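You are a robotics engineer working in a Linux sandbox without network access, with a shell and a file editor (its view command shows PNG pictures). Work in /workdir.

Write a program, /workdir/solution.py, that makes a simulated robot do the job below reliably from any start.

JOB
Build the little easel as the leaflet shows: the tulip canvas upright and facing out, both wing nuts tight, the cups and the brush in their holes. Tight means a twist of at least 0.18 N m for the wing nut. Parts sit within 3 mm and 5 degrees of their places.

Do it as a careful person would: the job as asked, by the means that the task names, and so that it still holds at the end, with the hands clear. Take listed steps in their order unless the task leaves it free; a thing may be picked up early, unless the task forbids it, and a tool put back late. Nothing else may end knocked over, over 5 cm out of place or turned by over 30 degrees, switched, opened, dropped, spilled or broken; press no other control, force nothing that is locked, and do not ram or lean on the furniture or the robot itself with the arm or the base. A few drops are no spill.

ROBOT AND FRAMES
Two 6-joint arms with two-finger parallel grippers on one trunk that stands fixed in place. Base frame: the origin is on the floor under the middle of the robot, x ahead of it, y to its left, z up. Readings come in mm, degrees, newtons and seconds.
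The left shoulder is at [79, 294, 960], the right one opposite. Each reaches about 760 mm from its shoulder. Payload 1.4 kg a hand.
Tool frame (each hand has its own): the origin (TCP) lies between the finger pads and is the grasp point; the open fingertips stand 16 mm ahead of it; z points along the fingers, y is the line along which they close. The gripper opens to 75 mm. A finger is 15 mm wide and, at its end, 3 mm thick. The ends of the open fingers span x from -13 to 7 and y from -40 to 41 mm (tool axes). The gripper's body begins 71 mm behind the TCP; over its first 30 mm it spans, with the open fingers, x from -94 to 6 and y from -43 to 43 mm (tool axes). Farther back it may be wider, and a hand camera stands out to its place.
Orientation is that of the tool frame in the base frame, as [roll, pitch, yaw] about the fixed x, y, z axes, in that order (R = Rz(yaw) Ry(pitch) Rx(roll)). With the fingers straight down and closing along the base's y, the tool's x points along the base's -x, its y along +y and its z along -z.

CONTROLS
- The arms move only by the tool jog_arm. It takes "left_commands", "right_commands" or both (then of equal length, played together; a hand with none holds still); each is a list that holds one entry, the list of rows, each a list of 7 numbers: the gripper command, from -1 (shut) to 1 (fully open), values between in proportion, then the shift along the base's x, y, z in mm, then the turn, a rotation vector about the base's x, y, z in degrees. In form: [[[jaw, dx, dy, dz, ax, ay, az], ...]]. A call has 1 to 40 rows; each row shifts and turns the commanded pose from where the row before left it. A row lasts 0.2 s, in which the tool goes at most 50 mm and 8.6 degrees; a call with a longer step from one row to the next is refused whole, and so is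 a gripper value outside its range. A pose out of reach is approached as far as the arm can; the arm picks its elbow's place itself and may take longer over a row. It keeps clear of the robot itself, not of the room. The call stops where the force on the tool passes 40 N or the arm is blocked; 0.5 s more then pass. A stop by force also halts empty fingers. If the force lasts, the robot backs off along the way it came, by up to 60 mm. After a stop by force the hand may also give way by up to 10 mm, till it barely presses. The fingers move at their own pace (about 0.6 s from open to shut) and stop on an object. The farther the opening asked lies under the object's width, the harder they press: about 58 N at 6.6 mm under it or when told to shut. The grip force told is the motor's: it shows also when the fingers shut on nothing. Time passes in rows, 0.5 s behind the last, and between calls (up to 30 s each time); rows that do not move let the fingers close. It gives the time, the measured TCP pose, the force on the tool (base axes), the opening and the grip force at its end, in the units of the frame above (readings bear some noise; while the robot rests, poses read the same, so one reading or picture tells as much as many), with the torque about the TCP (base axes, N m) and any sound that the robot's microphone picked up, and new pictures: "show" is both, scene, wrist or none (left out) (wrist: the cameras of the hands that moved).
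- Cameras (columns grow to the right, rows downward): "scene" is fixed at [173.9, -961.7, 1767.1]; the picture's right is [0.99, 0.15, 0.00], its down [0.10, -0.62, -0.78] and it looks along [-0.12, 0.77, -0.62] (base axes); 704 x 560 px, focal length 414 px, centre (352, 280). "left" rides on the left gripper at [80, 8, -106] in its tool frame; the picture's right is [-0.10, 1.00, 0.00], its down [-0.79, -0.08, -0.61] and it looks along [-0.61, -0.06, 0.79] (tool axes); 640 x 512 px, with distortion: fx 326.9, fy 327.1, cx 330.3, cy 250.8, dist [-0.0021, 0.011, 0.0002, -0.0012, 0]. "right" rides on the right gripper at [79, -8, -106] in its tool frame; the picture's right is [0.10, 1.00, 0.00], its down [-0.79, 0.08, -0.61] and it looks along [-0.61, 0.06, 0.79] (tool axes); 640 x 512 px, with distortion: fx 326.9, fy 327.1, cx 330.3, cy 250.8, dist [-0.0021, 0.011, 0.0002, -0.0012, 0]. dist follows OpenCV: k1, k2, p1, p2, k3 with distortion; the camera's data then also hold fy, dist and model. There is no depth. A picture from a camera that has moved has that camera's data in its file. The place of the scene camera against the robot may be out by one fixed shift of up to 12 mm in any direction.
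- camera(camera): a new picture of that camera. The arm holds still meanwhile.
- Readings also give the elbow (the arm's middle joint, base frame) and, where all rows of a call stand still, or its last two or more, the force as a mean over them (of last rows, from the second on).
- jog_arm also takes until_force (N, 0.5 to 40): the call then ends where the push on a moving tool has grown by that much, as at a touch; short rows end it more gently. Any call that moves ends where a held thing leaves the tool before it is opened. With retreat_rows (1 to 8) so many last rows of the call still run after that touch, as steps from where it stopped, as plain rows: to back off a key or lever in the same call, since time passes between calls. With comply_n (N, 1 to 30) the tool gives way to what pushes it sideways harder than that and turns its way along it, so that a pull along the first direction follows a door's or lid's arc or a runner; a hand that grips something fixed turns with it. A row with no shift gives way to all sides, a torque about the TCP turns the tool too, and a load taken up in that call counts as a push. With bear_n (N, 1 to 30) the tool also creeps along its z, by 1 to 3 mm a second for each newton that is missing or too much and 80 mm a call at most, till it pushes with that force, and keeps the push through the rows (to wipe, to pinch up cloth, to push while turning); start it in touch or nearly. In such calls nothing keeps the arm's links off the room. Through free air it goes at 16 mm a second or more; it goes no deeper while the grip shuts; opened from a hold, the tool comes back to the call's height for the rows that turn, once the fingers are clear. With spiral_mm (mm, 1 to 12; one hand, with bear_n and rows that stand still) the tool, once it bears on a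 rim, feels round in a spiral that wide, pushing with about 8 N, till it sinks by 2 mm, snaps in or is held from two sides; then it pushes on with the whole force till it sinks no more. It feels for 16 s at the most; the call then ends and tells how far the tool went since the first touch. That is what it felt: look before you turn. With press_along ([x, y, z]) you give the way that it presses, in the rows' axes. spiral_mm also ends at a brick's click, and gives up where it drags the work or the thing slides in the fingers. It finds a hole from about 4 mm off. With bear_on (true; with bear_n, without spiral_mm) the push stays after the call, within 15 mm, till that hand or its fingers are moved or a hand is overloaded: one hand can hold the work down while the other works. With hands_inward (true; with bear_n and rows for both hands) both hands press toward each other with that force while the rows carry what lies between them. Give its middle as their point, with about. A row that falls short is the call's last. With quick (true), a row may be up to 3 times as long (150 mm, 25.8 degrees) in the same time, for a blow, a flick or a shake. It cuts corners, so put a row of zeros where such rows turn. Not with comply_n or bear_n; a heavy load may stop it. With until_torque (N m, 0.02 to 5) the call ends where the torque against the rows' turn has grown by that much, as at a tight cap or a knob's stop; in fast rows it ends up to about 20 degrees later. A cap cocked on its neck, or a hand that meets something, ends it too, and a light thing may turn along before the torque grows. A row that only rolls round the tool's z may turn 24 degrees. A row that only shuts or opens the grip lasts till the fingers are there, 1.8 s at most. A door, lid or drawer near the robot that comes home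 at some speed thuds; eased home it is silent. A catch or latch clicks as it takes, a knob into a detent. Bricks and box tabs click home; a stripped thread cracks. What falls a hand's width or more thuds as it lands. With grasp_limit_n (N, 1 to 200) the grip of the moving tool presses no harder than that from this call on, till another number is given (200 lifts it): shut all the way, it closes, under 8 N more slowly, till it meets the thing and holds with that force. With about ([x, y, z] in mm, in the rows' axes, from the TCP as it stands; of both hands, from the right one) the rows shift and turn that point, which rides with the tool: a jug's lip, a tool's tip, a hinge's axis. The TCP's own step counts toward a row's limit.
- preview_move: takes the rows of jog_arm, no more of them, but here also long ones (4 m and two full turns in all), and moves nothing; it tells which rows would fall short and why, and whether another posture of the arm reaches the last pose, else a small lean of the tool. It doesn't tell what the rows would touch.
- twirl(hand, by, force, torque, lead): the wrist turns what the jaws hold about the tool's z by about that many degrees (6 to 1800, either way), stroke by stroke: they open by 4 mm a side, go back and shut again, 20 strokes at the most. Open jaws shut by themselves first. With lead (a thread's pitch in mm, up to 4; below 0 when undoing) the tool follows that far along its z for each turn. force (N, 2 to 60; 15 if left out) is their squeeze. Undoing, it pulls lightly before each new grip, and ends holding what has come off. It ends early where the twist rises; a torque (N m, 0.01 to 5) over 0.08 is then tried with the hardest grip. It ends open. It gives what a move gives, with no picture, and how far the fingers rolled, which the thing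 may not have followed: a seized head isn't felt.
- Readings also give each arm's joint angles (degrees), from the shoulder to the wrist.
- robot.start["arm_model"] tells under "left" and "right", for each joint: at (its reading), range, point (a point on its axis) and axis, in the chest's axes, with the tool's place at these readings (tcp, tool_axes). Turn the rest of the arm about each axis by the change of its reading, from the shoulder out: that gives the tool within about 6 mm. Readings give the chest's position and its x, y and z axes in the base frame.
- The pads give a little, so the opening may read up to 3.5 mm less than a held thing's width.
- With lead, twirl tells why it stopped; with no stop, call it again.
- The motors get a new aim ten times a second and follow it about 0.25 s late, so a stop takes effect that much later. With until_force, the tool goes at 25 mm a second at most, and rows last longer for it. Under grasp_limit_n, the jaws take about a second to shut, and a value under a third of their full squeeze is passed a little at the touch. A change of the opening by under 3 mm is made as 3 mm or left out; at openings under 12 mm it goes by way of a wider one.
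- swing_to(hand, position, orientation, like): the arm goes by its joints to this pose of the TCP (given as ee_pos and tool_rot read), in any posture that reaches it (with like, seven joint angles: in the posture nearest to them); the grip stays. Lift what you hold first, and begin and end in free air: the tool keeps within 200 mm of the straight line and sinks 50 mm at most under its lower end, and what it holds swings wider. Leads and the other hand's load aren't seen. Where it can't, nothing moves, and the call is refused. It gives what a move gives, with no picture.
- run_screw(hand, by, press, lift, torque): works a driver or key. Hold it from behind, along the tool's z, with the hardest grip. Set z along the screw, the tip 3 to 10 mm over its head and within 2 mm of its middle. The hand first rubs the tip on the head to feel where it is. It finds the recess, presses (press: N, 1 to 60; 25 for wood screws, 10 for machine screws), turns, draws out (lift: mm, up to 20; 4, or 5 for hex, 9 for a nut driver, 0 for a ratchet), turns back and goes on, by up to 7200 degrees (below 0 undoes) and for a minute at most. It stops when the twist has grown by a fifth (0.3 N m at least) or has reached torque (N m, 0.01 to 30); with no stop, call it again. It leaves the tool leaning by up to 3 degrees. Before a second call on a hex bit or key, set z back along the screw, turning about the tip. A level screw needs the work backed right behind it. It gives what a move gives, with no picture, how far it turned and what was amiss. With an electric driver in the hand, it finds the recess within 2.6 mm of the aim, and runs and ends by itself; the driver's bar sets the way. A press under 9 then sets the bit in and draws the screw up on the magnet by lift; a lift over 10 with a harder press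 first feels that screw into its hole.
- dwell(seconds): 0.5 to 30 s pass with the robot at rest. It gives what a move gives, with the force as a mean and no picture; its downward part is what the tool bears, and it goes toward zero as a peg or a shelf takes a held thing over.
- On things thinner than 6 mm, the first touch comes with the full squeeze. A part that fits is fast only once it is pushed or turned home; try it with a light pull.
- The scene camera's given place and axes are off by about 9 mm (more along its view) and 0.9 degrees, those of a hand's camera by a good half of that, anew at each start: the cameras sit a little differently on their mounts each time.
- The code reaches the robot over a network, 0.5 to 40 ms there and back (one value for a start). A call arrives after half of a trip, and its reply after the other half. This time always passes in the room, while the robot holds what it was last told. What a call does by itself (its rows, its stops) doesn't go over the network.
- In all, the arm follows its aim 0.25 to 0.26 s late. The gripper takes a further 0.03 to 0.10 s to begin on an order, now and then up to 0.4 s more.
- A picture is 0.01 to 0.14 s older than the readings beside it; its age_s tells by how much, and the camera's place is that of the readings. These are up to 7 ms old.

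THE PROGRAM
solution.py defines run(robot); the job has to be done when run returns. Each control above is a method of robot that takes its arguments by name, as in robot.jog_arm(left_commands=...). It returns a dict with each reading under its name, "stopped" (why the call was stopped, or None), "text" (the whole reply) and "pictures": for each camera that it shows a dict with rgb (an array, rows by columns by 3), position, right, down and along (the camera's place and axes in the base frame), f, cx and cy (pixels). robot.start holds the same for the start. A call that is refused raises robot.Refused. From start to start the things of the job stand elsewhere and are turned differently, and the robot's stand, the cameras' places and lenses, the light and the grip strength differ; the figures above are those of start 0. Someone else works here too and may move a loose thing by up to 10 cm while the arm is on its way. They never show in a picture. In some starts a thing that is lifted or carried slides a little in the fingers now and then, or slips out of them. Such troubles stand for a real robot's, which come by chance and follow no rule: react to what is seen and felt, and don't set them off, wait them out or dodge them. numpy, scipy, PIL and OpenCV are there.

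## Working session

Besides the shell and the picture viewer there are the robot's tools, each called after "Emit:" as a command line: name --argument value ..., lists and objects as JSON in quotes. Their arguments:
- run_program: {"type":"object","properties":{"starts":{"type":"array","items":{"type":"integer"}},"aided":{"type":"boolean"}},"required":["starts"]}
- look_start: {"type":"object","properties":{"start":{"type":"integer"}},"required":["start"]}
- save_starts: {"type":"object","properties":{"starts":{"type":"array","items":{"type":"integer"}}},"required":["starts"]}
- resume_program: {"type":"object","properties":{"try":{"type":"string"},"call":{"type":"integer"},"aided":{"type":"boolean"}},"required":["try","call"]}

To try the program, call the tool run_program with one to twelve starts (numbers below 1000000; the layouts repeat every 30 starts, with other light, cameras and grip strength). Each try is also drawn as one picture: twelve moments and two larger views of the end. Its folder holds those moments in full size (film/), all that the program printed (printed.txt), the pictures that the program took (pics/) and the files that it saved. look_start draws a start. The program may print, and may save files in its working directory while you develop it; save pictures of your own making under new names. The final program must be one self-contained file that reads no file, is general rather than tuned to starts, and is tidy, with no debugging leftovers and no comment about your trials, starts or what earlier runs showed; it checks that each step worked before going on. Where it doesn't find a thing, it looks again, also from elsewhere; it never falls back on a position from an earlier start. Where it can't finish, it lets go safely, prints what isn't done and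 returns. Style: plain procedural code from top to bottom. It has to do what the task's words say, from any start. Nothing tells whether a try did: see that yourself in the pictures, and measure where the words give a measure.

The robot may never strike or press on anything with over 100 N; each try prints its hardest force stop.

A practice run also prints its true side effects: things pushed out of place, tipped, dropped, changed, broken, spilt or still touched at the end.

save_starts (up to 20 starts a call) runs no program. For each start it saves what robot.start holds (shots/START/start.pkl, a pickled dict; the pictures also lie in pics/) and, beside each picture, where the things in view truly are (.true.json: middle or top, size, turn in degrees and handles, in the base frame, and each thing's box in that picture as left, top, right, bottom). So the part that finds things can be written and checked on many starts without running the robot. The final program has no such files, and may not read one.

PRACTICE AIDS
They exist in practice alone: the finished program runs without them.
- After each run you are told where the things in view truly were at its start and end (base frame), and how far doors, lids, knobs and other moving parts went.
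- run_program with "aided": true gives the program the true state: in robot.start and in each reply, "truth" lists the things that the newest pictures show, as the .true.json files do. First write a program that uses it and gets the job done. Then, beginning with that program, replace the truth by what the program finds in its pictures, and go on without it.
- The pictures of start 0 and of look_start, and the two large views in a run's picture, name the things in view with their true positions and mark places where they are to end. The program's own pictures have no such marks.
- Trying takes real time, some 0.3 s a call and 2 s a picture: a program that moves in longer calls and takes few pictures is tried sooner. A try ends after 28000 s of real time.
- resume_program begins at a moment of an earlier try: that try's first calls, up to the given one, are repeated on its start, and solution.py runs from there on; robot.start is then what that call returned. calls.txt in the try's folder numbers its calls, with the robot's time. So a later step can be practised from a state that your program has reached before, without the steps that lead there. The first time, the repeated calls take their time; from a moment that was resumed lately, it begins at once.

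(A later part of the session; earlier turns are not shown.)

```bash
cd /workdir && cat src/job.py
```

```text
# ---------------------------------------------------------------- sliding the base to where all steps are within reach

RIM = np.array([(x, y, -18) for x in np.linspace(-120, 120, 25) for y in np.linspace(-75, 75, 16) if abs(x) == 120 or abs(y) == 75])


def base_room(poses, thing):
    """How near the base comes to the thing in each of the poses."""
    return room(apply(poses, RIM), np.full(len(RIM), 5.0), boxes_of(thing['model'], thing['pose']))


def room_to_stay(poses, stay):
    """How near the base comes, in each of the poses, to the things that stay where they are; -1 off the table."""
    free = np.min([base_room(poses, S['things'][name]) for name in stay], 0)
    return np.where(on_table(apply(poses, RIM * [0.85, 0.8, 1]), 0).all(1), free, -1)


def step_cost(site, step):
    """How awkward the step is with the base at that site."""
    things, kind = scene_at(site, step), step['kind']
    cost = both_hands(place_costs, step, things)[0]
    poses = np.array([thing['pose'] for thing in S['things'].values() if thing['kind'] == kind])
    if kind in STORED and len(poses):
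        return min((both_hands(pick_costs, kind, poses, scenery(things))[0] + cost[:, None]).min((0, 2)).max(), cost.min() + 15)
    if kind == 'peg' and np.isfinite(cost.min()):
        beside = [scene_at(site @ shift(x, y), step) for x, y in ((6, 0), (-6, 0), (0, 6), (0, -6))]
        cost += 4 * sum(np.isinf(both_hands(pinch_costs, step, scene, 4)[0].min()) for scene in beside)
    return cost.min()


def site_cost(site):
    """How awkward the remaining steps are with the base at that site; for the second peg it may be slid once more."""
    total, steps = 0, sorted(steps_left(), key=lambda step: step['kind'] != 'peg')
    for step in steps:
        total += min(step_cost(site, step), 40 if step is last_step('peg') and step is not STEPS[S['done']] else np.inf)
        if np.isinf(total):
            break
    return total


def fixtures():
    return [name for name, thing in S['things'].items() if thing['kind'] in HOLDERS + STORED]


def choose_site():
    """Settles on the pose for the base that best weighs easy steps against a long slide."""
    W, stay = S['things']['base']['pose'], fixtures()
    x, y, yaw = np.array(list(itertools.product((385, 392, 400, 415, 430), range(-220, 221, 10), range(-110, -69, 5)))).T
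    sites = np.concatenate([[W], shift(x, y, W[2, 3]) @ rz(yaw)])
    cost = norm(gap(W, sites)[:, :2]) / 60 + np.abs(gap(W, sites)[:, 5]) / 40 + (3 + S['done']) * (np.arange(len(sites)) > 0)
    cost += ((sites[:, 0, 3] - 410) / 25) ** 2 + (sites[:, 1, 3] / 150) ** 2 + (wrap(yaw_of(sites) + 90) / 20) ** 2
    cost[1:] += np.where(room_to_stay(sites[1:], stay) > 9, 0, np.inf)
    for thing in without('base', *stay).values():
        cost += 40 - base_room(sites, thing) if 'hemmed in' in thing else 3 * (base_room(sites, thing) < 8)
    cost += sum(9 * np.exp(-norm(gap(site, sites)) / 20) for site in S['shunned'])
    tried = {}
    while np.isfinite(cost.min()) and sum(total < 68 for total in tried.values()) < 8 - len(tried) / 15:
        k = cost.argmin()
        tried[k], cost[k] = cost[k] + site_cost(sites[k]), np.inf
        cost += 1.5 * (norm(gap(sites[k], sites)) < 25)
    log('sites', *['%s %.0f: %.1f' % (sites[k][:2, 3].round(), yaw_of(sites[k]), tried[k]) for k in tried])
    for k in sorted(tried, key=tried.get)[:4]:
        tried[k] += 3 * sum(np.isinf(site_cost(sites[k] @ shift(x, y))) for x, y in ((4, 4), (-4, -4), (4, -4), (-4, 4)) if k > 0)
        if tried[k] == min(tried.values()):
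            break
    if np.isinf(min(tried.values(), default=np.inf)):
        raise Trouble('there is no room to build the easel')
    S['site'] = sites[min(tried, key=tried.get)]
    return True


def slides(start, site, count=600):
    """Ways to slide the base to the site, each turning it mostly at one place, and their lengths."""
    chance, way = np.random.default_rng(0), gap(start, site)
    paths, lengths = [], []
    for k in range(count):
        turn = way[5] - 360 * np.sign(way[5]) * (abs(way[5]) > 120 and k % 2)
        via = way[:2] * chance.uniform() + chance.normal(0, 60, 2) * chance.uniform() * (k > 1)
        first, second = np.sort(chance.uniform(-0.7, 1.7, 2).clip(0, 1))
        keys = np.array([(0, 0, 0), (*via, turn * first), (*via, turn * second), (*way[:2], turn)])
        gone = np.concatenate([[0], np.cumsum(norm(np.diff(keys, axis=0) * [1, 1, 2]) + 1e-6)])
        paths.append(nudged(start, np.column_stack([np.interp(np.linspace(0, gone[-1], 31), gone, key) for key in keys.T])))
        lengths.append(gone[-1])
    return np.array(paths), np.array(lengths)


def holds(path, things):
    """The moves, each with one grip, that take the base along the path; None if a stretch is out of reach."""
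    cost, T = both_hands(pick_costs, 'base', path, scenery(things))
    cost, moves, first = cost + grip_costs('base', boxes_of(S['things']['base']['model'], np.eye(4))[1:]), [], 0
    while first < len(path) - 1:
        worst = np.maximum.accumulate(cost[:, first:], 1)
        gain = np.arange(worst.shape[1])[:, None] * 6.0 / len(path) - worst - 50 * (np.arange(worst.shape[1]) == 0)[:, None]
        gain[:, -1] += 2
        side, count, grip = np.unravel_index(gain.argmax(), gain.shape)
        if count == 0:
            return None
        moves.append(dict(name='base', hand=list(SIDE)[side], grip=KINDS['base']['grips'][grip], T=T[side, first, grip], askew=0.0,
                          path=path[first:first + count + 1], cost=2 + worst[side, count, grip]))
        first += count
    return moves


def plan_slide(stay):
    """The path for the base, the parts that lie in its way, and the first move along it."""
    W = S['things']['base']['pose']
    paths, lengths = slides(W, S['site'])
    poses, loose = paths.reshape(-1, 4, 4), list(without('base', *stay))
    free = room_to_stay(poses, stay).reshape(len(paths), -1)
    free = (free - np.minimum(free[:, :1] - 7, 0) * np.linspace(1, 0, free.shape[1])).min(1)
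    near = np.array([base_room(poses, S['things'][name]).reshape(len(paths), -1) for name in loose])
    hit = (near < np.minimum(near[:, :, :1] - 2, 10)).any(2).T
    cost = np.where(free > 4, lengths / 100 + 20 / np.maximum(free, 1) + 3 * hit.sum(1), np.inf)
    plans = []
    for k in np.argsort(cost)[:40]:
        if np.isinf(cost[k]) or len(plans) > 3:
            break
        blockers = [name for name, touched in zip(loose, hit[k]) if touched]
        moves = holds(paths[k], without('base', *blockers))
        plans += [(cost[k] + sum(move['cost'] for move in moves), paths[k], blockers, moves)] if moves else []
    if not plans:
        S.update(shunned=S['shunned'] + [S['site']], prepared=0)
        raise Trouble('the base cannot be slid to a place within reach')
    cost, path, blockers, moves = min(plans, key=lambda plan: plan[0])
    log('slide plan', cost, path[[0, 15, -1], :2, 3].ravel(), blockers, [(move['hand'], len(move['path']), round(move['cost'], 1)) for move in moves])
    return path, blockers, moves[0]


def slide(move):
    """Grips the wall between the cup holes and slides the base along the move's path."""
    hand = move['hand']
    grasp(move)
    held = S['held']
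    poses = move['path'] @ inv(held['pose'])
    poses = frame(np.linspace(1, 0, len(poses))[:, None] * gap(poses[0], tool(hand))[:3]) @ poses
    forces = 3.5 * unit(np.diff(poses[:, :3, 3], axis=0))
    drive(hand, poses[1:], forces, PAD[:3, 3], (12, 4))
    force, lead = forces[-1], 0.0
    for _ in range(6):
        off, turn = off_by(hand, poses[-1], PAD[:3, 3]) * [1, 1, 0], gap(poses[-1], tool(hand))[5]
        log('  trailing', off, turn, force)
        if norm(off) < 2.2 and abs(turn) < 1.5:
            break
        force, lead = force - 0.13 * off, np.clip(lead - 0.7 * turn, -5, 5)
        force *= min(8 / norm(force), 1)
        drive(hand, [turned(poses[-1], PAD[:3, 3], lead * UP)] * 3, force, PAD[:3, 3], (6, 2))
    held['weight'] = 0
    relax(hand)
    pose = tool(hand) @ held['pose']
    log('slid', gap(move['path'][-1], pose))
    S['held'], S['things']['base'] = None, easel(shift(*pose[:2, 3], move['path'][0, 2, 3]) @ rz(yaw_of(pose)))
    set_grip(hand, wide('base'))
    retreat(hand)
    if not follow_base([look(hand)], 20):
        S['doubts'].add('base')
    if norm(off) > 12:
        S.update(shunned=S['shunned'] + [S['site']], prepared=0)
        raise Trouble('the base would not slide')


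def carry_out(move):
    """Makes a planned move of a part from one place on the table to another."""
    log('=== MOVE', move['name'], move['hand'], move['cost'], move['askew'], move['spot'][:2, 3] if 'spot' in move else move.get('path', [None])[-1])
    if np.isinf(move['cost']):
        thing = S['things'][move['name']]
        if base_room(S['things']['base']['pose'][None], thing) < 30:
            thing['hemmed in'] = True
            prepare_anew()
        raise Trouble('the ' + move['name'] + ' is out of reach')
    if 'motion' in move:
        return push(move)
    pick(move)
    put_down(move['hand'], move['spot'])
    if move['askew']:
        S['doubts'].add(move['name'])


def at_site():
    way = gap(S['things']['base']['pose'], S['site'])
    return norm(way[:2]) < 9 and abs(way[5]) < 4


def gets_hemmed_in(name):
    """True if the part will be harder to take, where it lies, once the easel has grown at its site or a little nearer."""
    thing = S['things'][name]
    kind, then = thing['kind'], scene_at(S['site'], last_step(thing['kind']))
    nearer = dict(then['base'], pose=frame(6 * unit(gap(S['site'], thing['pose'])[:3] * [1, 1, 0])) @ S['site'])
    now, later = ((both_hands(pick_costs, kind, thing['pose'][None], scenery(dict(then, base=base)))[0] + own_costs(kind)).min()
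                  for base in (S['things']['base'], nearer))
    in_line = np.abs(apply(inv(S['site']) @ thing['pose'], thing['model']['points'])[:, 0]).min() < 220
    return later > now + 2 or np.isinf(later) and in_line


def place_base():
    """Clears the way for the base and slides it on towards its site. True once it is there."""
    stay = fixtures()
    while not at_site():
        path, blockers, first = plan_slide(stay)
        blockers += [name for name, thing in without('base', *stay, *blockers).items()
                     if base_room(S['site'][None], thing) < 35 and gets_hemmed_in(name)]
        if not blockers:
            slide(first)
            return False
        swept = [box for pose in path[::2] for box in boxes_of(BASE, pose)]
        swept += [(T, low - 8, high + 8) for T, low, high in swept]
        for name in blockers:
            move = any_move([name], None, swept)
            if np.isfinite(move['cost']):
                carry_out(move)
                return False
        stay += blockers
    if np.isinf(site_cost(S['things']['base']['pose'])):
        S['shunned'].append(S['site'])
        return not choose_site()
    S['home'] = S['things']['base']['pose']
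    return True


def tidy_up():
    """Moves one part that would be out of reach once the easel has grown. True if there is none."""
    for name in filter(gets_hemmed_in, without('base', *fixtures())):
        move = any_move([name], None)
        if np.isfinite(move['cost']):
            carry_out(move)
            return False
    return True


def learn_site():
    """Looks at the base from several sides, so that the arms are best known where they will work."""
    S['marks'].append(S['things']['base']['pose'])
    for hand in SIDE:
        park(OTHER[hand])
        study_base(hand, 3)
    S['site'] = S['things']['base']['pose']
    return True


# ---------------------------------------------------------------- the job

def build(step):
    """Makes the next move for this step."""
    S['site'] = S['things']['base']['pose']
    names = [name for name, thing in S['things'].items() if step['kind'] in thing['kind']]
    move = any_move(names, step)
    if 'goal' not in move or np.isinf(move['cost']):
        return carry_out(move)
    log('=== FIT', move['name'], move['hand'], move['cost'])
    pick(move)
    before = S['failed']
    S['failed'] = before + [move, dict(move, T=S['site'] @ move['goal'] @ move['grip']['pose'])]
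    hands = bring(step, move['goal'])
    checkpoint(goal=move['goal'], hands=hands)
    S['held']['fitting'] = True
    insert(step, move['goal'], hands)
    S['failed'] = before
    release(step, move['goal'])


def release(step, goal):
    """Lets go of the part in the easel, and notes it as still to be checked."""
    hand = S['held']['hand']
    seat = frame(step['out'] * height_of(step, goal) * (step['kind'] in ('peg', 'nut'))) @ goal
    if step['kind'] == 'canvas':
        set_grip(hand, opening(hand) + 8)
    relax(hand)
    held = let_go(hand)
    S['things'][held['name']] = dict(new_thing(held['kind'], S['things']['base']['pose'] @ seat), seat=seat, by=hand)
    S['unchecked'] = held['name']
    retreat(hand)


def in_the_way(name, step):
    """The part that leaves the hands no room to press the peg home, or None."""
    near = [None] + [other for _, other in neighbours([S['things'][name]['pose'][:3, 3]], name)]
    return next((other for k, other in enumerate(near) if np.isfinite(both_hands(pinch_costs, step, without(*near[:k + 1]))[0].min())), None)


def check(step):
    """Counts the step as done if its part is seen in its place; else the part has to be sought."""
    name, before = S['unchecked'], S['things']['base']['pose']
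    if S['riding']:
        S['things'][name], S['riding'] = dict(S['riding'], pose=before @ S['riding']['seat']), None
        S['things']['base'] = easel(before)
    blocker = step['kind'] == 'peg' and in_the_way(name, step)
    if blocker:
        return carry_out(any_move([blocker], None))
    there = screw_down(name, step) if step['kind'] == 'nut' else is_there(name, step)
    log_truth(name)
    if there and step['kind'] == 'peg' and not pinch_home(name, step):
        raise Trouble('the ' + name + ' would not go home')
    if not there:
        hunt('base')
        if norm(gap(before, S['things']['base']['pose'])) > 7:
            raise Trouble('the easel has been moved')
    S['unchecked'] = None
    if not there:
        S['doubts'].add(name)
        raise Trouble('the ' + name + ' did not stay in its place')
    S['fitted'][step['kind']] = name, S['things'].pop(name)
    S.update(done=S['done'] + 1, failed=[])
    S['things']['base'] = easel(S['things']['base']['pose'])
    if any('again' in due for due in steps_left()):
        S['unchecked'], thing = S['fitted'][STEPS[S['done']]['kind']]
        S['things'][S['unchecked']] = dict(thing, pose=S['things']['base']['pose'] @ thing['seat'])


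def resting_place(held):
    """Where the held part can be put down with the grip that it has: where it was taken or, failing that, on a free spot."""
    hand, kind, boxes = held['hand'], held['kind'], scenery(S['things'])
    spots = free_spots(kind, boxes + boxes_of(built(len(STEPS)), S['site']))
    poses = np.concatenate([held['source'] @ KINDS[kind]['same'], spots])
    cost = effort(hand, shift(z=np.array([[0], [HOVER]])) @ poses @ inv(held['pose']), min(opening(hand) + 10, 75), boxes, 1.5)
    cost[len(poses) - len(spots):] += 30 if kind in STORED else 4
    return poses[cost.argmin()]


def draw_out(step):
    """Draws the held part back from its place. A peg that has gone in is let go instead, since it would take the easel along."""
    held, W = S['held'], S['things']['base']['pose']
    hand, peg = held['hand'], held['kind'] == 'peg'
    goal = min(step['goal'] @ KINDS[held['kind']]['same'], key=lambda goal: norm(gap(W @ goal, tool(hand) @ held['pose'])[3:]))
    S['goal'][hand], depth = tool(hand), step['lead'] - height_of(step, goal)
    if not (peg and depth > 4):
        glide(hand, frame(W[:3, :3] @ step['out'] * max(depth + 12, 0)) @ tool(hand), 4)
    if peg and depth > 0 and not (follow_base([look(hand)], 20) and height_of(step, goal) > step['lead'] + 2):
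        release(step, goal)


def free_hands():
    """Puts down what a hand still holds and draws both hands back from the work."""
    held = S['held']
    if held and held.pop('fitting', False):
        draw_out(STEPS[S['done']])
    if S['held'] and held['kind'] == 'base':
        S['things']['base'] = easel(tool(held['hand']) @ let_go(held['hand'])['pose'])
        S['doubts'].add('base')
    for hand in SIDE:
        if tool(hand)[2, 3] < TABLE + 230:
            S['lag'][hand] = np.zeros(6)
            retreat(hand, 30)
    if S['held']:
        park(OTHER[held['hand']])
        put_down(held['hand'], resting_place(held))
    S['upset'] = False


def has_strayed():
    """True if the easel has been pushed far from its site, or to where a step can't be done."""
    W = S['things']['base']['pose']
    return norm(gap(S['home'], W) * [1, 1, 0, 0, 0, 2]) > 35 or np.isinf(site_cost(W))


def prepare_anew():
    """Has the site settled again; a part that is still to be checked counts as one with the easel meanwhile."""
    S['prepared'] = 0
    if S['unchecked'] in S['things']:
        S['riding'] = S['things'].pop(S['unchecked'])
        S['things']['base'] = easel(S['things']['base']['pose'])


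PREPARATIONS = (choose_site, place_base, learn_site, tidy_up)


def work_on(troubled):
    """Does the one thing that is due next."""
    if S['upset']:
        free_hands()
    elif S['doubts']:
        hunt(min(S['doubts']))
    elif S['prepared'] > 1 and (troubled or not S['unchecked']) and has_strayed():
        prepare_anew()
    elif S['prepared'] < len(PREPARATIONS):
        S['prepared'] += PREPARATIONS[S['prepared']]()
    elif S['unchecked']:
        check(STEPS[S['done']])
    else:
        build(STEPS[S['done']])


def finish_step():
    """Works till one more step is done, and sorts out whatever goes wrong on the way."""
    done, troubles = S['done'], []
    while S['done'] == done:
        try:
            checkpoint()
            work_on(any(troubles))
            troubles.append(None)
        except Exception as trouble:
            log('TROUBLE', trouble, '' if isinstance(trouble, Trouble) else __import__('traceback').format_exc())
            S['upset'] = True
            troubles.append(Trouble(trouble))
        if len(troubles) > 70 or sum(map(bool, troubles)) > 9:
            raise next(filter(None, troubles[::-1]), Trouble('the parts keep getting in each other\'s way'))


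def run(robot):
    begin(robot)
    try:
        survey()
        while S['done'] < len(STEPS):
            finish_step()
        print('The easel is built.')
    except Trouble as trouble:
        print('Stopped because', trouble, '- still to be fitted:', ', '.join(step['kind'] for step in steps_left()))
        with contextlib.suppress(Trouble):
            free_hands()
    for hand in SIDE:
        with contextlib.suppress(Trouble):
            park(hand)
    log_end()
```

```bash
cd /workdir && sed -n 1,420p src/work.py
```

```text
# ---------------------------------------------------------------- going places

def load_of(hand):
    held = S['held']
    if held is None or held['hand'] != hand:
        return None
    balls = fill(held['model'])
    return np.column_stack([apply(held['pose'], balls[:, :3]), balls[:, 3]])


def travel(hand, T, width=None):
    """Takes the tool to T on a way that is free of all that is known, the slower the less room there is."""
    if hand in S['adrift']:
        anchor(hand)
    load, start, boxes = load_of(hand), angles(hand), obstacles(hand)
    path = route(hand, start, solve_arm(hand, T)[0], width or opening(hand), boxes, load)
    if path is None:
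        raise Trouble('no free way for the ' + hand + ' arm')
    q = finely([start] + path, 7)
    free = minimum_filter1d(clearance(hand, q, width or opening(hand), boxes, load), 13)
    rows = np.cumsum(1 / np.clip(free / 4, 2.5, 10)).astype(int)
    S['goal'][hand], S['lag'][hand] = T, np.zeros(6)
    aims = in_rows(hand, beyond(hand, q[np.diff(rows, append=-1) != 0]), (42, 7.5) if load is None else (30, 6))
    if len(aims) > 1:
        aims = np.concatenate([aims[:-1], between(aims[-2], aims[-1], 6)[[2, 4, 5]]])
    if not send(hand, aims, width) or hand not in S['adrift'] and norm(gap(tool(hand), T)[:3]) > 16:
        log('stopped off', gap(T, tool(hand)))
        anchor(hand)
        S['goal'][hand] = tool(hand)
        raise Trouble('the ' + hand + ' arm was stopped on its way')
    if hand in S['adrift']:
        anchor(hand)
        S['goal'][hand] = tool(hand)


def posture(hand, x, y, z, yaw, pitch):
    """A tool pose given for the left hand, mirrored for the right one."""
    return shift(x, SIDE[hand] * y, z) @ rz(SIDE[hand] * yaw) @ ry(-pitch) @ frame(R=DOWN)


def park(hand):
    T = posture(hand, 250, 480, 1000, 30, 10)
    if norm(gap(tool(hand), T)[:3]) > 30:
        travel(hand, T, 75)


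def effort(hand, poses, width, boxes, least=2.0):
    """How awkward it is to pass through poses (stations, candidates, 4, 4); infinite where it can't be done."""
    q, slack = solve_arm(hand, poses)
    slack = slack.min(0)
    cost = np.full(len(slack), np.inf)
    for some in np.array_split(np.nonzero(slack > 3)[0], len(slack) // 3000 + 1):
        if len(some):
            free, bulk = np.reshape(clearances(hand, q[:, some].reshape(-1, 6), width, boxes), (2, len(q), -1)).min(1).clip(1)
            cost[some] = np.where(free > least, 8 / (slack[some] - 1) + 5 / free + 20 / (bulk + 6) - 0.43, np.inf)
    return cost


# ---------------------------------------------------------------- looking closely

def firmness(pose, shifts, turns):
    """A prior in a model's own frame, from spreads along and about the axes that its pose is given in."""
    R = np.kron(np.eye(2), pose[:3, :3])
    return R.T @ np.diag(1 / np.square([*shifts, *turns])) @ R


def in_front(view, name):
    """The other things, as they might hide this one in the view."""
    others = [(thing['model'], inv(view['pose']) @ thing['pose']) for key, thing in S['things'].items() if key != name]
    held, other = S['held'], OTHER[view['hand']]
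    if held:
        others.append((held['model'], inv(view['pose']) @ tool(held['hand']) @ held['pose']))
    return others + [(PLATFORM, inv(view['pose'])), (bulky(round(opening(other)), other), inv(view['pose']) @ tool(other))]


def sight(view, name, reach=0, slack=4.0, rise=1.0):
    """Fits a thing that rests on the table to the view, near where it was last seen.

    The brush and the canvas may lean in their holders; they then count as standing straight where the fingers would take them.
    """
    thing, others = S['things'][name], in_front(view, name)

    def fitted(pose, tilt):
        prior = inv(view['pose']) @ pose
        start = best_shift(view, thing['model'], prior, reach, others) if reach else prior
        hold = firmness(pose, (slack, slack, rise), (tilt, tilt, slack))
        result = fit(view, thing['model'], start, hold, others, (6, 4, 2.5, 1.5, 1, 0.8) if reach else (2.5, 1.5, 1, 0.8), prior)
        return dict(result, pose=view['pose'] @ result['C'])

    result = fitted(thing['pose'], 0.3)
    if result['support'] < 0.75 and thing['kind'] in LEANS and thing['pose'][2, 2] > 0.9:
        best = max((fitted(thing['pose'] @ shift(z=z) @ frame(R=rot(lean)) @ shift(z=-z), 2) for lean in LEANS[name] for z in (0, 70)),
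                   key=lambda r: r['support'])
        if best['support'] > max(result['support'] + 0.12, 0.7):
            result = dict(best, pose=frame(apply(best['pose'], 70 * UP) - 70 * UP) @ rz(yaw_of(best['pose'])))
    log_fit(view, name, thing['model'], result, others, gap(thing['pose'], result['pose']))
    return result


LEANS = {'brush': apply(rz(np.arange(0, 360, 60)), (4.5, 0, 0)), 'canvas': np.outer((-10, -5, 5, 10), (1, 0, 0))}


def lookouts(hand, point, distance, boxes, count=500):
    """Tool poses, in free air and within reach, from which the hand's camera sees the point."""
    chance = S['chance']
    heading = np.degrees(np.arctan2(point[1] - 300 * SIDE[hand], point[0] - 60))
    turn = rz(heading + chance.uniform(-110, 110, count)) @ ry(chance.uniform(-60, 20, count)) @ rx(chance.uniform(-30, 30, count))
    poses = frame(point) @ turn @ frame(R=DOWN) @ shift(0.37 * distance - 80, 0, 106 - 0.93 * distance)
    return poses[np.isfinite(effort(hand, poses[None], 75, boxes, 25)) & (poses[:, 2, 3] > TABLE + 80)]


def look_at(hand, name, distance):
    """A view of the thing from where most of it is in sight: from that distance, or from farther if that shows much more."""
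    thing, boxes = S['things'][name], obstacles(hand)
    point = thing['pose'][:3, 3]
    poses = np.concatenate([lookouts(hand, point, distance + more, boxes, 1500)[:10] for more in (0, 40, 80, 120)])
    views = [dict(S['blank'][hand], pose=T @ S['mount'][hand]) for T in poses]
    shown = [len(contour(view, thing['model'], inv(view['pose']) @ thing['pose'], in_front(view, name))[0])
             / norm(view['pose'][:3, 3] - point) for view in views]
    if shown:
        travel(hand, poses[np.argmax(shown)], 75)
    return look(hand)


def study_base(hand, count):
    """Looks at the base from postures unlike those before, which teaches the arm's errors."""
    for _ in range(count):
        poses = lookouts(hand, S['things']['base']['pose'][:3, 3], 250, obstacles(hand))
        if len(poses) == 0:
            return
        before = np.array([np.zeros(6)] + [s['q'] for s in S['sights'] if s['hand'] == hand])
        travel(hand, poses[norm(solve_arm(hand, poses)[0][:, None] - before).min(1).argmax()], 75)
        view = look(hand)
        result = fit(view, BASE, best_shift(view, BASE, inv(view['pose']) @ S['marks'][-1], 25), [15, 15, 15, 4, 4, 4],
                     in_front(view, 'base'), (6, 4, 2.5, 1.5, 1, 0.8))
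        log_fit(view, 'study', BASE, result, (), gap(S['marks'][-1], view['pose'] @ result['C']))
        if result['support'] > 0.75 and result['count'] > 100:
            note_sight(view, result, len(S['marks']) - 1)
            calibrate()
            S['things']['base']['pose'] = S['marks'][-1]
        elif result['support'] < 0.5 and result['count'] > 100:
            S['doubts'].add('base')
            raise Trouble('the base is not where it was')


# ---------------------------------------------------------------- choosing a grip

def grip_poses(kind):
    return np.array([grip['pose'] for grip in KINDS[kind]['grips']])


def wide(kind, askew=0.0):
    """The opening with which the fingers come down on a part, when turned askew to it by so many degrees."""
    a, width = np.radians(abs(askew)), KINDS[kind]['grips'][0]['width']
    return width + 16 + 150 * a if kind == 'canvas' else (width + 24 * np.sin(a)) / np.cos(a) + 16 - 8 * (a > 0)


def way_up(kind, T, askew):
    """The shift from the grip to where the tool hovers; it slants for a canvas tilted in its slot, and by the robot's platform."""
    across = T[..., :3, 1]
    if kind == 'canvas' and askew:
        return 30 * unit(UP - across * across[..., 2:])
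    away = ([1, 0, 0] - across * across[..., :1]) * [1, 1, 0]
    return HOVER * unit(UP + away * np.clip((215 - T[..., 0, 3:]) / 50, 0, 1))


def both_hands(function, *arguments):
    return [np.array(part) for part in zip(*[function(hand, *arguments) for hand in SIDE])]


def distrust(hand, T):
    """The extra cost of tool poses like those that have failed in this step."""
    return sum(3 * np.exp(-norm((T - move['T']) * [3, 3, 3, 0.02]).sum(-1)) for move in S['failed'] if move['hand'] == hand)


def pick_costs(hand, kind, poses, boxes, askew=0.0):
    """For each pose of a part and each grip: the least cost of taking it so, and the tool's pose for that.

    A part that is gripped askew turns into line as the fingers shut: the canvas tilts in its slot, all else turns on the table.
    """
    G, same = grip_poses(kind), KINDS[kind]['same']
    T = poses[:, None, None] @ same[:, None] @ G
    pivots = frame(apply(T, PAD[:3, 3])) if kind != 'canvas' else poses[:, None, None] @ shift(z=6.5) @ ry(90)
    T = pivots @ rz(askew) @ inv(pivots) @ T
    cost = np.full(T.shape[:3], np.inf)
    some = (T[..., 2, 2] < -0.3) & (np.abs(T[..., 2, 1]) < 0.22) & (wide(kind, askew) <= 75)
    lifts = frame(np.array([0, 0.45, 1])[:, None, None] * way_up(kind, T[some], askew))
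    cost[some] = effort(hand, lifts @ T[some], wide(kind, askew), boxes)
    if kind == 'washer':
        cost[some] += effort(hand, T[some][None], 20, boxes, 1.5) / 2 + 10 * (apply(T[some], (0, 0, 16))[:, 2] < TABLE + 1.5)
    cost += distrust(hand, T)
    best = cost.argmin(1)
    index = np.arange(len(poses))[:, None], best, np.arange(len(G))
    return cost[index], T[index]


def place_costs(hand, step, things):
    """For each grip: the least cost of putting the part in its place with it, and the part's goal in the base for that."""
    kind = step['kind']
    G, width = grip_poses(kind), KINDS[kind]['grips'][0]['width']
    goals = step['goal'] @ (spins(rz, 15) if kind == 'nut' else KINDS[kind]['same'])
    stations = [frame(step['out'] * height) for height in np.linspace(5 * (kind in ('washer', 'nut')), step['lead'], 4)]
    stations += [frame(step['hover'])]
    T = (things['base']['pose'] @ np.array(stations))[:, None, None] @ goals[:, None] @ G
    boxes = scenery(things) + [(np.eye(4), np.array(ROBOT[0][0]) - 15, np.array(ROBOT[0][1]) + 15)]
    cost = effort(hand, T.reshape(len(stations), -1, 4, 4), min(width + 8, 75), boxes, 1.2).reshape(T.shape[1:3]) + distrust(hand, T[0])
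    after = both_hands(pinch_costs if kind == 'peg' else wrench_costs, step, things, 3)[0].min() / 2 if kind in ('peg', 'nut') else 0
    return cost.min(0) + own_costs(kind) + after, goals[cost.argmin(0)]


def grip_costs(kind, boxes):
    """The grips' own costs; infinite for those in which the hand would meet these boxes of the part."""
    balls = np.vstack([hand_balls(round(wide(kind))), [87, 0, -115, 24]])
    free = room(apply(grip_poses(kind), balls[:, :3]), balls[:, 3], boxes)
    return np.array([grip['cost'] for grip in KINDS[kind]['grips']]) + np.where(free > 2, 0, np.inf)


@functools.lru_cache(20)
def own_costs(kind):
    return grip_costs(kind, boxes_of(KINDS[kind]['model'], np.eye(4)))


@functools.lru_cache(20)
def built(count):
    """The easel after so many steps, less a part that is then to be checked again."""
    steps = [step for k, step in enumerate(STEPS[:count]) if not any(later['goal'] is step['goal'] for later in STEPS[k + 1:count + 1])]
    return joined((BASE, np.eye(4)), *[(KINDS[step['kind']]['model'], step['goal']) for step in steps])


def steps_left():
    return [step for k, step in enumerate(STEPS[S['done']:]) if k == 0 or 'again' not in step]


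def easel(pose):
    """The base with all that has been fitted to it; it is recognised by its own edges alone."""
    return {'kind': 'base', 'model': dict(BASE, solids=built(S['done'] + bool(S['riding']))['solids']), 'pose': pose}


def scene_at(site, step):
    """The easel at the site as it will be before the step, with all that will still be in its holder then."""
    count = [other is step for other in STEPS].index(True)
    gone = [other['kind'] for other in STEPS[:count + 1]]
    things = {name: thing for name, thing in S['things'].items() if thing['kind'] in HOLDERS + STORED and thing['kind'] not in gone}
    return dict(things, base={'model': built(count), 'pose': site})


def last_step(kind):
    return [step for step in STEPS if step['kind'] in kind][-1]


def free_spots(kind, boxes, count=160):
    """Poses in which such a part could rest on the table with room about it."""
    model = KINDS[kind]['model']
    balls, chance = fill(model, 30), np.random.default_rng(S['done'] + len(S['failed']))
    x, y, yaw = chance.uniform([240, -560, 0], [520, 560, 360], (4000, 3)).T
    poses = shift(x, y, TABLE) @ rz(yaw) @ centred(model, KINDS[kind]['rest'])
    centres = apply(poses, balls[:, :3])
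    free = room(centres, balls[:, 3], boxes, 35) * on_table(centres, 35).all(1)
    order = np.argsort(-free, kind='stable')[:count]
    return poses[order[free[order] > 5]]


def next_move(name, step, things, keep_off=()):
    """The cheapest next move of the part among these things: into the easel, or to a spot from which it gets there.

    Without a step the part is only put by for later, clear of the boxes keep_off.
    """
    kind, pose, boxes = S['things'][name]['kind'], S['things'][name]['pose'][None], scenery(things)

    def move(cost, T, askew=0.0, **target):
        side, grip = np.unravel_index(cost.argmin(), cost.shape)
        return dict(name=name, cost=cost.min(), hand=list(SIDE)[side], grip=KINDS[kind]['grips'][grip], T=T[side, 0, grip], askew=askew,
                    **{key: value[side, grip] for key, value in target.items()})

    take, T = both_hands(pick_costs, kind, pose, boxes)
    finish, goals, tipped = take[:, 0] + np.inf, T[:, 0], kind == 'tipped cup'
    if not tipped:
        finish, goals = both_hands(place_costs, step or last_step(kind), things if step else scene_at(S['site'], last_step(kind)))
    moves = [move(take[:, 0] + finish + (0 if step else np.inf), T, goal=goals)]
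    if moves[0]['cost'] < 5 or np.isinf(finish).all() and not tipped:
        return moves[0]
    later = boxes + boxes_of(built(len(STEPS)), S['site'])
    pegs_due = any(other['kind'] == 'peg' for other in steps_left())
    taken = later + list(keep_off) + [(inv(S['site']), *box) for box in ELBOW_ROOM[:1 + pegs_due]]
    spots = np.concatenate([free_spots(way, taken) for way in [kind, 'cup'][:1 + tipped]])
    if len(spots) == 0:
        return moves[0]
    at_spot, tools = both_hands(pick_costs, kind, spots, later)
    for _ in range(3):
        to_go = np.where(tipped & (spots[:, 2, 2] > 0.9), 0, (at_spot + finish[:, None]).min((0, 2)))
        onward = at_spot + own_costs(kind) + to_go[:, None] + (8 if kind in STORED else 3)
        finish = np.minimum(finish, onward.min(1))
    spot = np.take_along_axis(tools, onward.argmin(1)[:, None, :, None, None], 1)[:, 0] @ inv(grip_poses(kind))
    moves.append(move(take[:, 0] + onward.min(1), T, spot=spot))
    for askew in np.outer(KINDS[kind].get('askew', (8, 16, 25, 35)), (1, -1)).ravel():
        if min(m['cost'] for m in moves) > 9 + abs(askew) / 8 + 5 * (kind in STORED):
            take, T = both_hands(pick_costs, kind, pose, boxes, askew)
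            extra = abs(askew) / 2 if kind == 'canvas' else 2 + abs(askew) / 8
            moves.append(move(take[:, 0] + onward.min(1) + extra, T, askew, spot=spot))
    return min(moves, key=lambda m: m['cost'])


def neighbours(points, *but):
    """The parts that can be put aside, each after its distance from the points, the nearest first."""
    return sorted((norm(apply(thing['pose'], thing['model']['points'])[:, None] - points).min(), name)
                  for name, thing in without(*but).items() if thing['kind'] not in ('base', 'washer', 'brush') + HOLDERS)


def plan_move(name, step, keep_off=(), waiting=()):
    """The part's next move or, if other parts are in its way, the next move of one of these."""
    move, things = next_move(name, step, without(name), keep_off), S['things']
    if move['cost'] < 20 or len(waiting) > 1:
        return move
    near = [things[name]['pose'][:3, 3]] + [apply(S['site'], spot) for spot in ((0, -110, 0), (-170, 30, 0), (170, 30, 0)) if step]
    blockers = [other for _, other in neighbours(near, name, *waiting)[:6]]
    easier = next_move(name, step, without(name, *blockers), keep_off)
    if not easier['cost'] + 12 < move['cost']:
        return move
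    for other in blockers[::-1]:
        fewer = [blocker for blocker in blockers if blocker != other]
        trial = next_move(name, step, without(name, *fewer), keep_off) if fewer else move
        if trial['cost'] < easier['cost'] + 8:
            blockers, easier = fewer, trial
    keep_off = list(keep_off) + arm_boxes(easier['hand'], solve_arm(easier['hand'], easier['T'])[0])
    firsts = [plan_move(other, None, keep_off, (*waiting, name)) for other in blockers]
    moves = [dict(first, cost=first['cost'] + easier['cost'] + 8 * (len(blockers) - 1)) for first in firsts]
    return min(moves + [move], key=lambda option: option['cost'])


def fingers_behind(hand, point, ahead, top, boxes, count):
    """Poses in which the shut fingers, just over the table, would first touch a part up to that high at the point.

    Gives them with the way up from there and the height of the touch. Where room is scarce, more are drawn round the roomiest.
    """
    balls, heading = hand_balls(0), np.degrees(np.arctan2(point[1] - 300 * SIDE[hand], point[0] - 60))
    leans = S['chance'].uniform([-140, -64, -62, 5], [140, 40, 62, top + 5], (count, 4))
    for spread in (5, 3, 2, 0):
        turns = rz(heading + leans[:, 0]) @ ry(leans[:, 1]) @ rx(leans[:, 2]) @ frame(R=DOWN)
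        at = apply(turns, balls[:, :3])
        height = at[..., 2] - (at[..., 2] - balls[:, 3]).min(1, keepdims=True) + 1.5
        first = np.arange(len(at)), np.where(height < leans[:, 3:], at @ ahead + balls[:, 3], -np.inf).argmax(1)
        T = frame(point * [1, 1, 0] + (TABLE + height[first])[:, None] * UP - at[first] - balls[first[1], 3:] * ahead) @ turns
        up = 12 * UP - 20 * T[:, :3, 2]
        q, slack = solve_arm(hand, frame([up, 0 * up]) @ T)
        slack -= 360 * (balls[(height - balls[:, 3]).argmin(1), 3] > 3)
        some = np.argsort(-slack.min(0))[:max((slack.min(0) > 0).sum(), 1)]
        ease = np.minimum(slack[:, some], clearance(hand, q[:, some].reshape(-1, 6), 0, boxes).reshape(2, -1)).min(0)
        if (ease > 5).sum() > 8 or ease.max() < -4 * spread:
            break
        leans = np.tile(leans[some[np.argsort(-ease)[:10]]], (25, 1))
        leans[10:, :3] += S['chance'].normal(0, spread, leans[10:, :3].shape)
    some = some[ease > 2]
    return T[some], up[some], height[first][some]


def pushes(kind, pose, boxes, tries):
    """The pushes that a part can be given, square to a side: at the middle they shift it, near one end they turn it about the other."""
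    model, found = KINDS[kind]['model'], []
    middle, own = apply(pose, KINDS[kind]['middle']) * [1, 1, 0] + (TABLE + 4) * UP, boxes_of(model, pose)
    balls, size, core = fill(model, 12), np.ptp(bounds(model)), [(T, low + 1.5, high - 1.5) for T, low, high in own]
    centres, gone = apply(pose, balls[:, :3]), np.arange(0, min(1.3 * size + 10, 110), 18)
    for turn, end in itertools.product(range(0, 360, 90 if size > 60 else 30), (0, -1, 1)):
        ahead, across = rz(yaw_of(pose @ inv(KINDS[kind]['rest'])) + turn)[:3, :2].T
        length = np.ptp(centres @ across)
        if end and length < 60:
            continue
        ray = middle + 0.3 * end * length * across - np.arange(150.0)[:, None] * ahead
        start = ray[np.nonzero(room(ray[:, None], np.zeros(1), own) < 6)[0].max()]
        pivot = middle - (0.45 * end * length or 1e5) * across
        motions = frame(pivot) @ rz(-np.degrees(gone / ((start - pivot) @ across))) @ frame(-pivot)
        free = room(apply(motions, centres), balls[:, 3], boxes)
        count = np.cumprod((free > np.minimum(free[0] - 1 + gone / 6, 5)) & on_table(apply(motions, centres), -20).all(1)).sum()
        path = apply(motions, start) - start + 6 * ahead
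        far = norm(np.abs(apply(motions, middle)[:, :2]) - [60, 300]).clip(480)
        toil = 3 + gone / 60 + (far - far[0]).clip(0) / 3
        for hand in list(SIDE) * int(count > 1):
            T, up, height = fingers_behind(hand, start, ahead, centres[:, 2].max() + 5 - TABLE, boxes + core, tries)
            if len(T) == 0:
                continue
            cost = effort(hand, frame([up, 0 * up]) @ T, 0, boxes, 4) + height / 8
            cost += effort(hand, frame([up, up / 2, 0 * up]) @ T, 0, own, 2.5) / 4
            some, worst = np.argsort(cost)[:40], 0
            for k in range(1, count):
                worst = np.maximum(worst, effort(hand, (frame(path[k]) @ T[some])[None], 0, boxes, 4))
                best = (cost[some] + worst).argmin()
                found.append(dict(cost=cost[some[best]] + worst[best] + toil[k], hand=hand, T=T[some[best]], askew=0.0,
                                  up=up[some[best]], path=path[:k + 1], motion=motions[k], pose=motions[k] @ pose))
    return [push for push in found if np.isfinite(push['cost'])]


def plan_push(name):
    """The first of up to three pushes that bring a part to where it can be gripped, or None."""
    kind, boxes = S['things'][name]['kind'], scenery(without(name))
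    plans = [dict(name=name, pose=S['things'][name]['pose'], cost=0)]
    for _ in range(3):
        plans = [{**push, **plan, 'pose': push['pose'], 'cost': plan['cost'] + push['cost']}
                 for plan in plans for push in pushes(kind, plan['pose'], boxes, max(14000 // len(plans) ** 2, 500))]
        if not plans:
            break
        poses = np.array([plan['pose'] for plan in plans])
        cost = np.min([(both_hands(pick_costs, kind, poses, boxes, askew)[0] + own_costs(kind)).min((0, 2)) + abs(askew) / 5
                       for askew in (0, -16, 16)], 0) * 2 + [plan['cost'] for plan in plans]
        if np.isfinite(cost.min()):
            return plans[cost.argmin()]
        plans = [plans[k] for k in np.random.default_rng(0).permutation(len(plans))[:20]]
    return None


def make_room(name, keep_off):
    """The move of a neighbour that leaves no room for a push, or None."""
    points = apply(S['things'][name]['pose'], S['things'][name]['model']['points'])
    keep_off = list(keep_off) + [(np.eye(4), points.min(0) - 130, points.max(0) + 130)]
    moves = (next_move(other, None, without(other), keep_off) for distance, other in neighbours(points, name) if distance < 130)
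    return next((move for move in moves if np.isfinite(move['cost'])), None)


def any_move(names, step, keep_off=()):
    """The cheapest next move of one of these parts; failing that, a push for a part that is hard to grip where it lies."""
```

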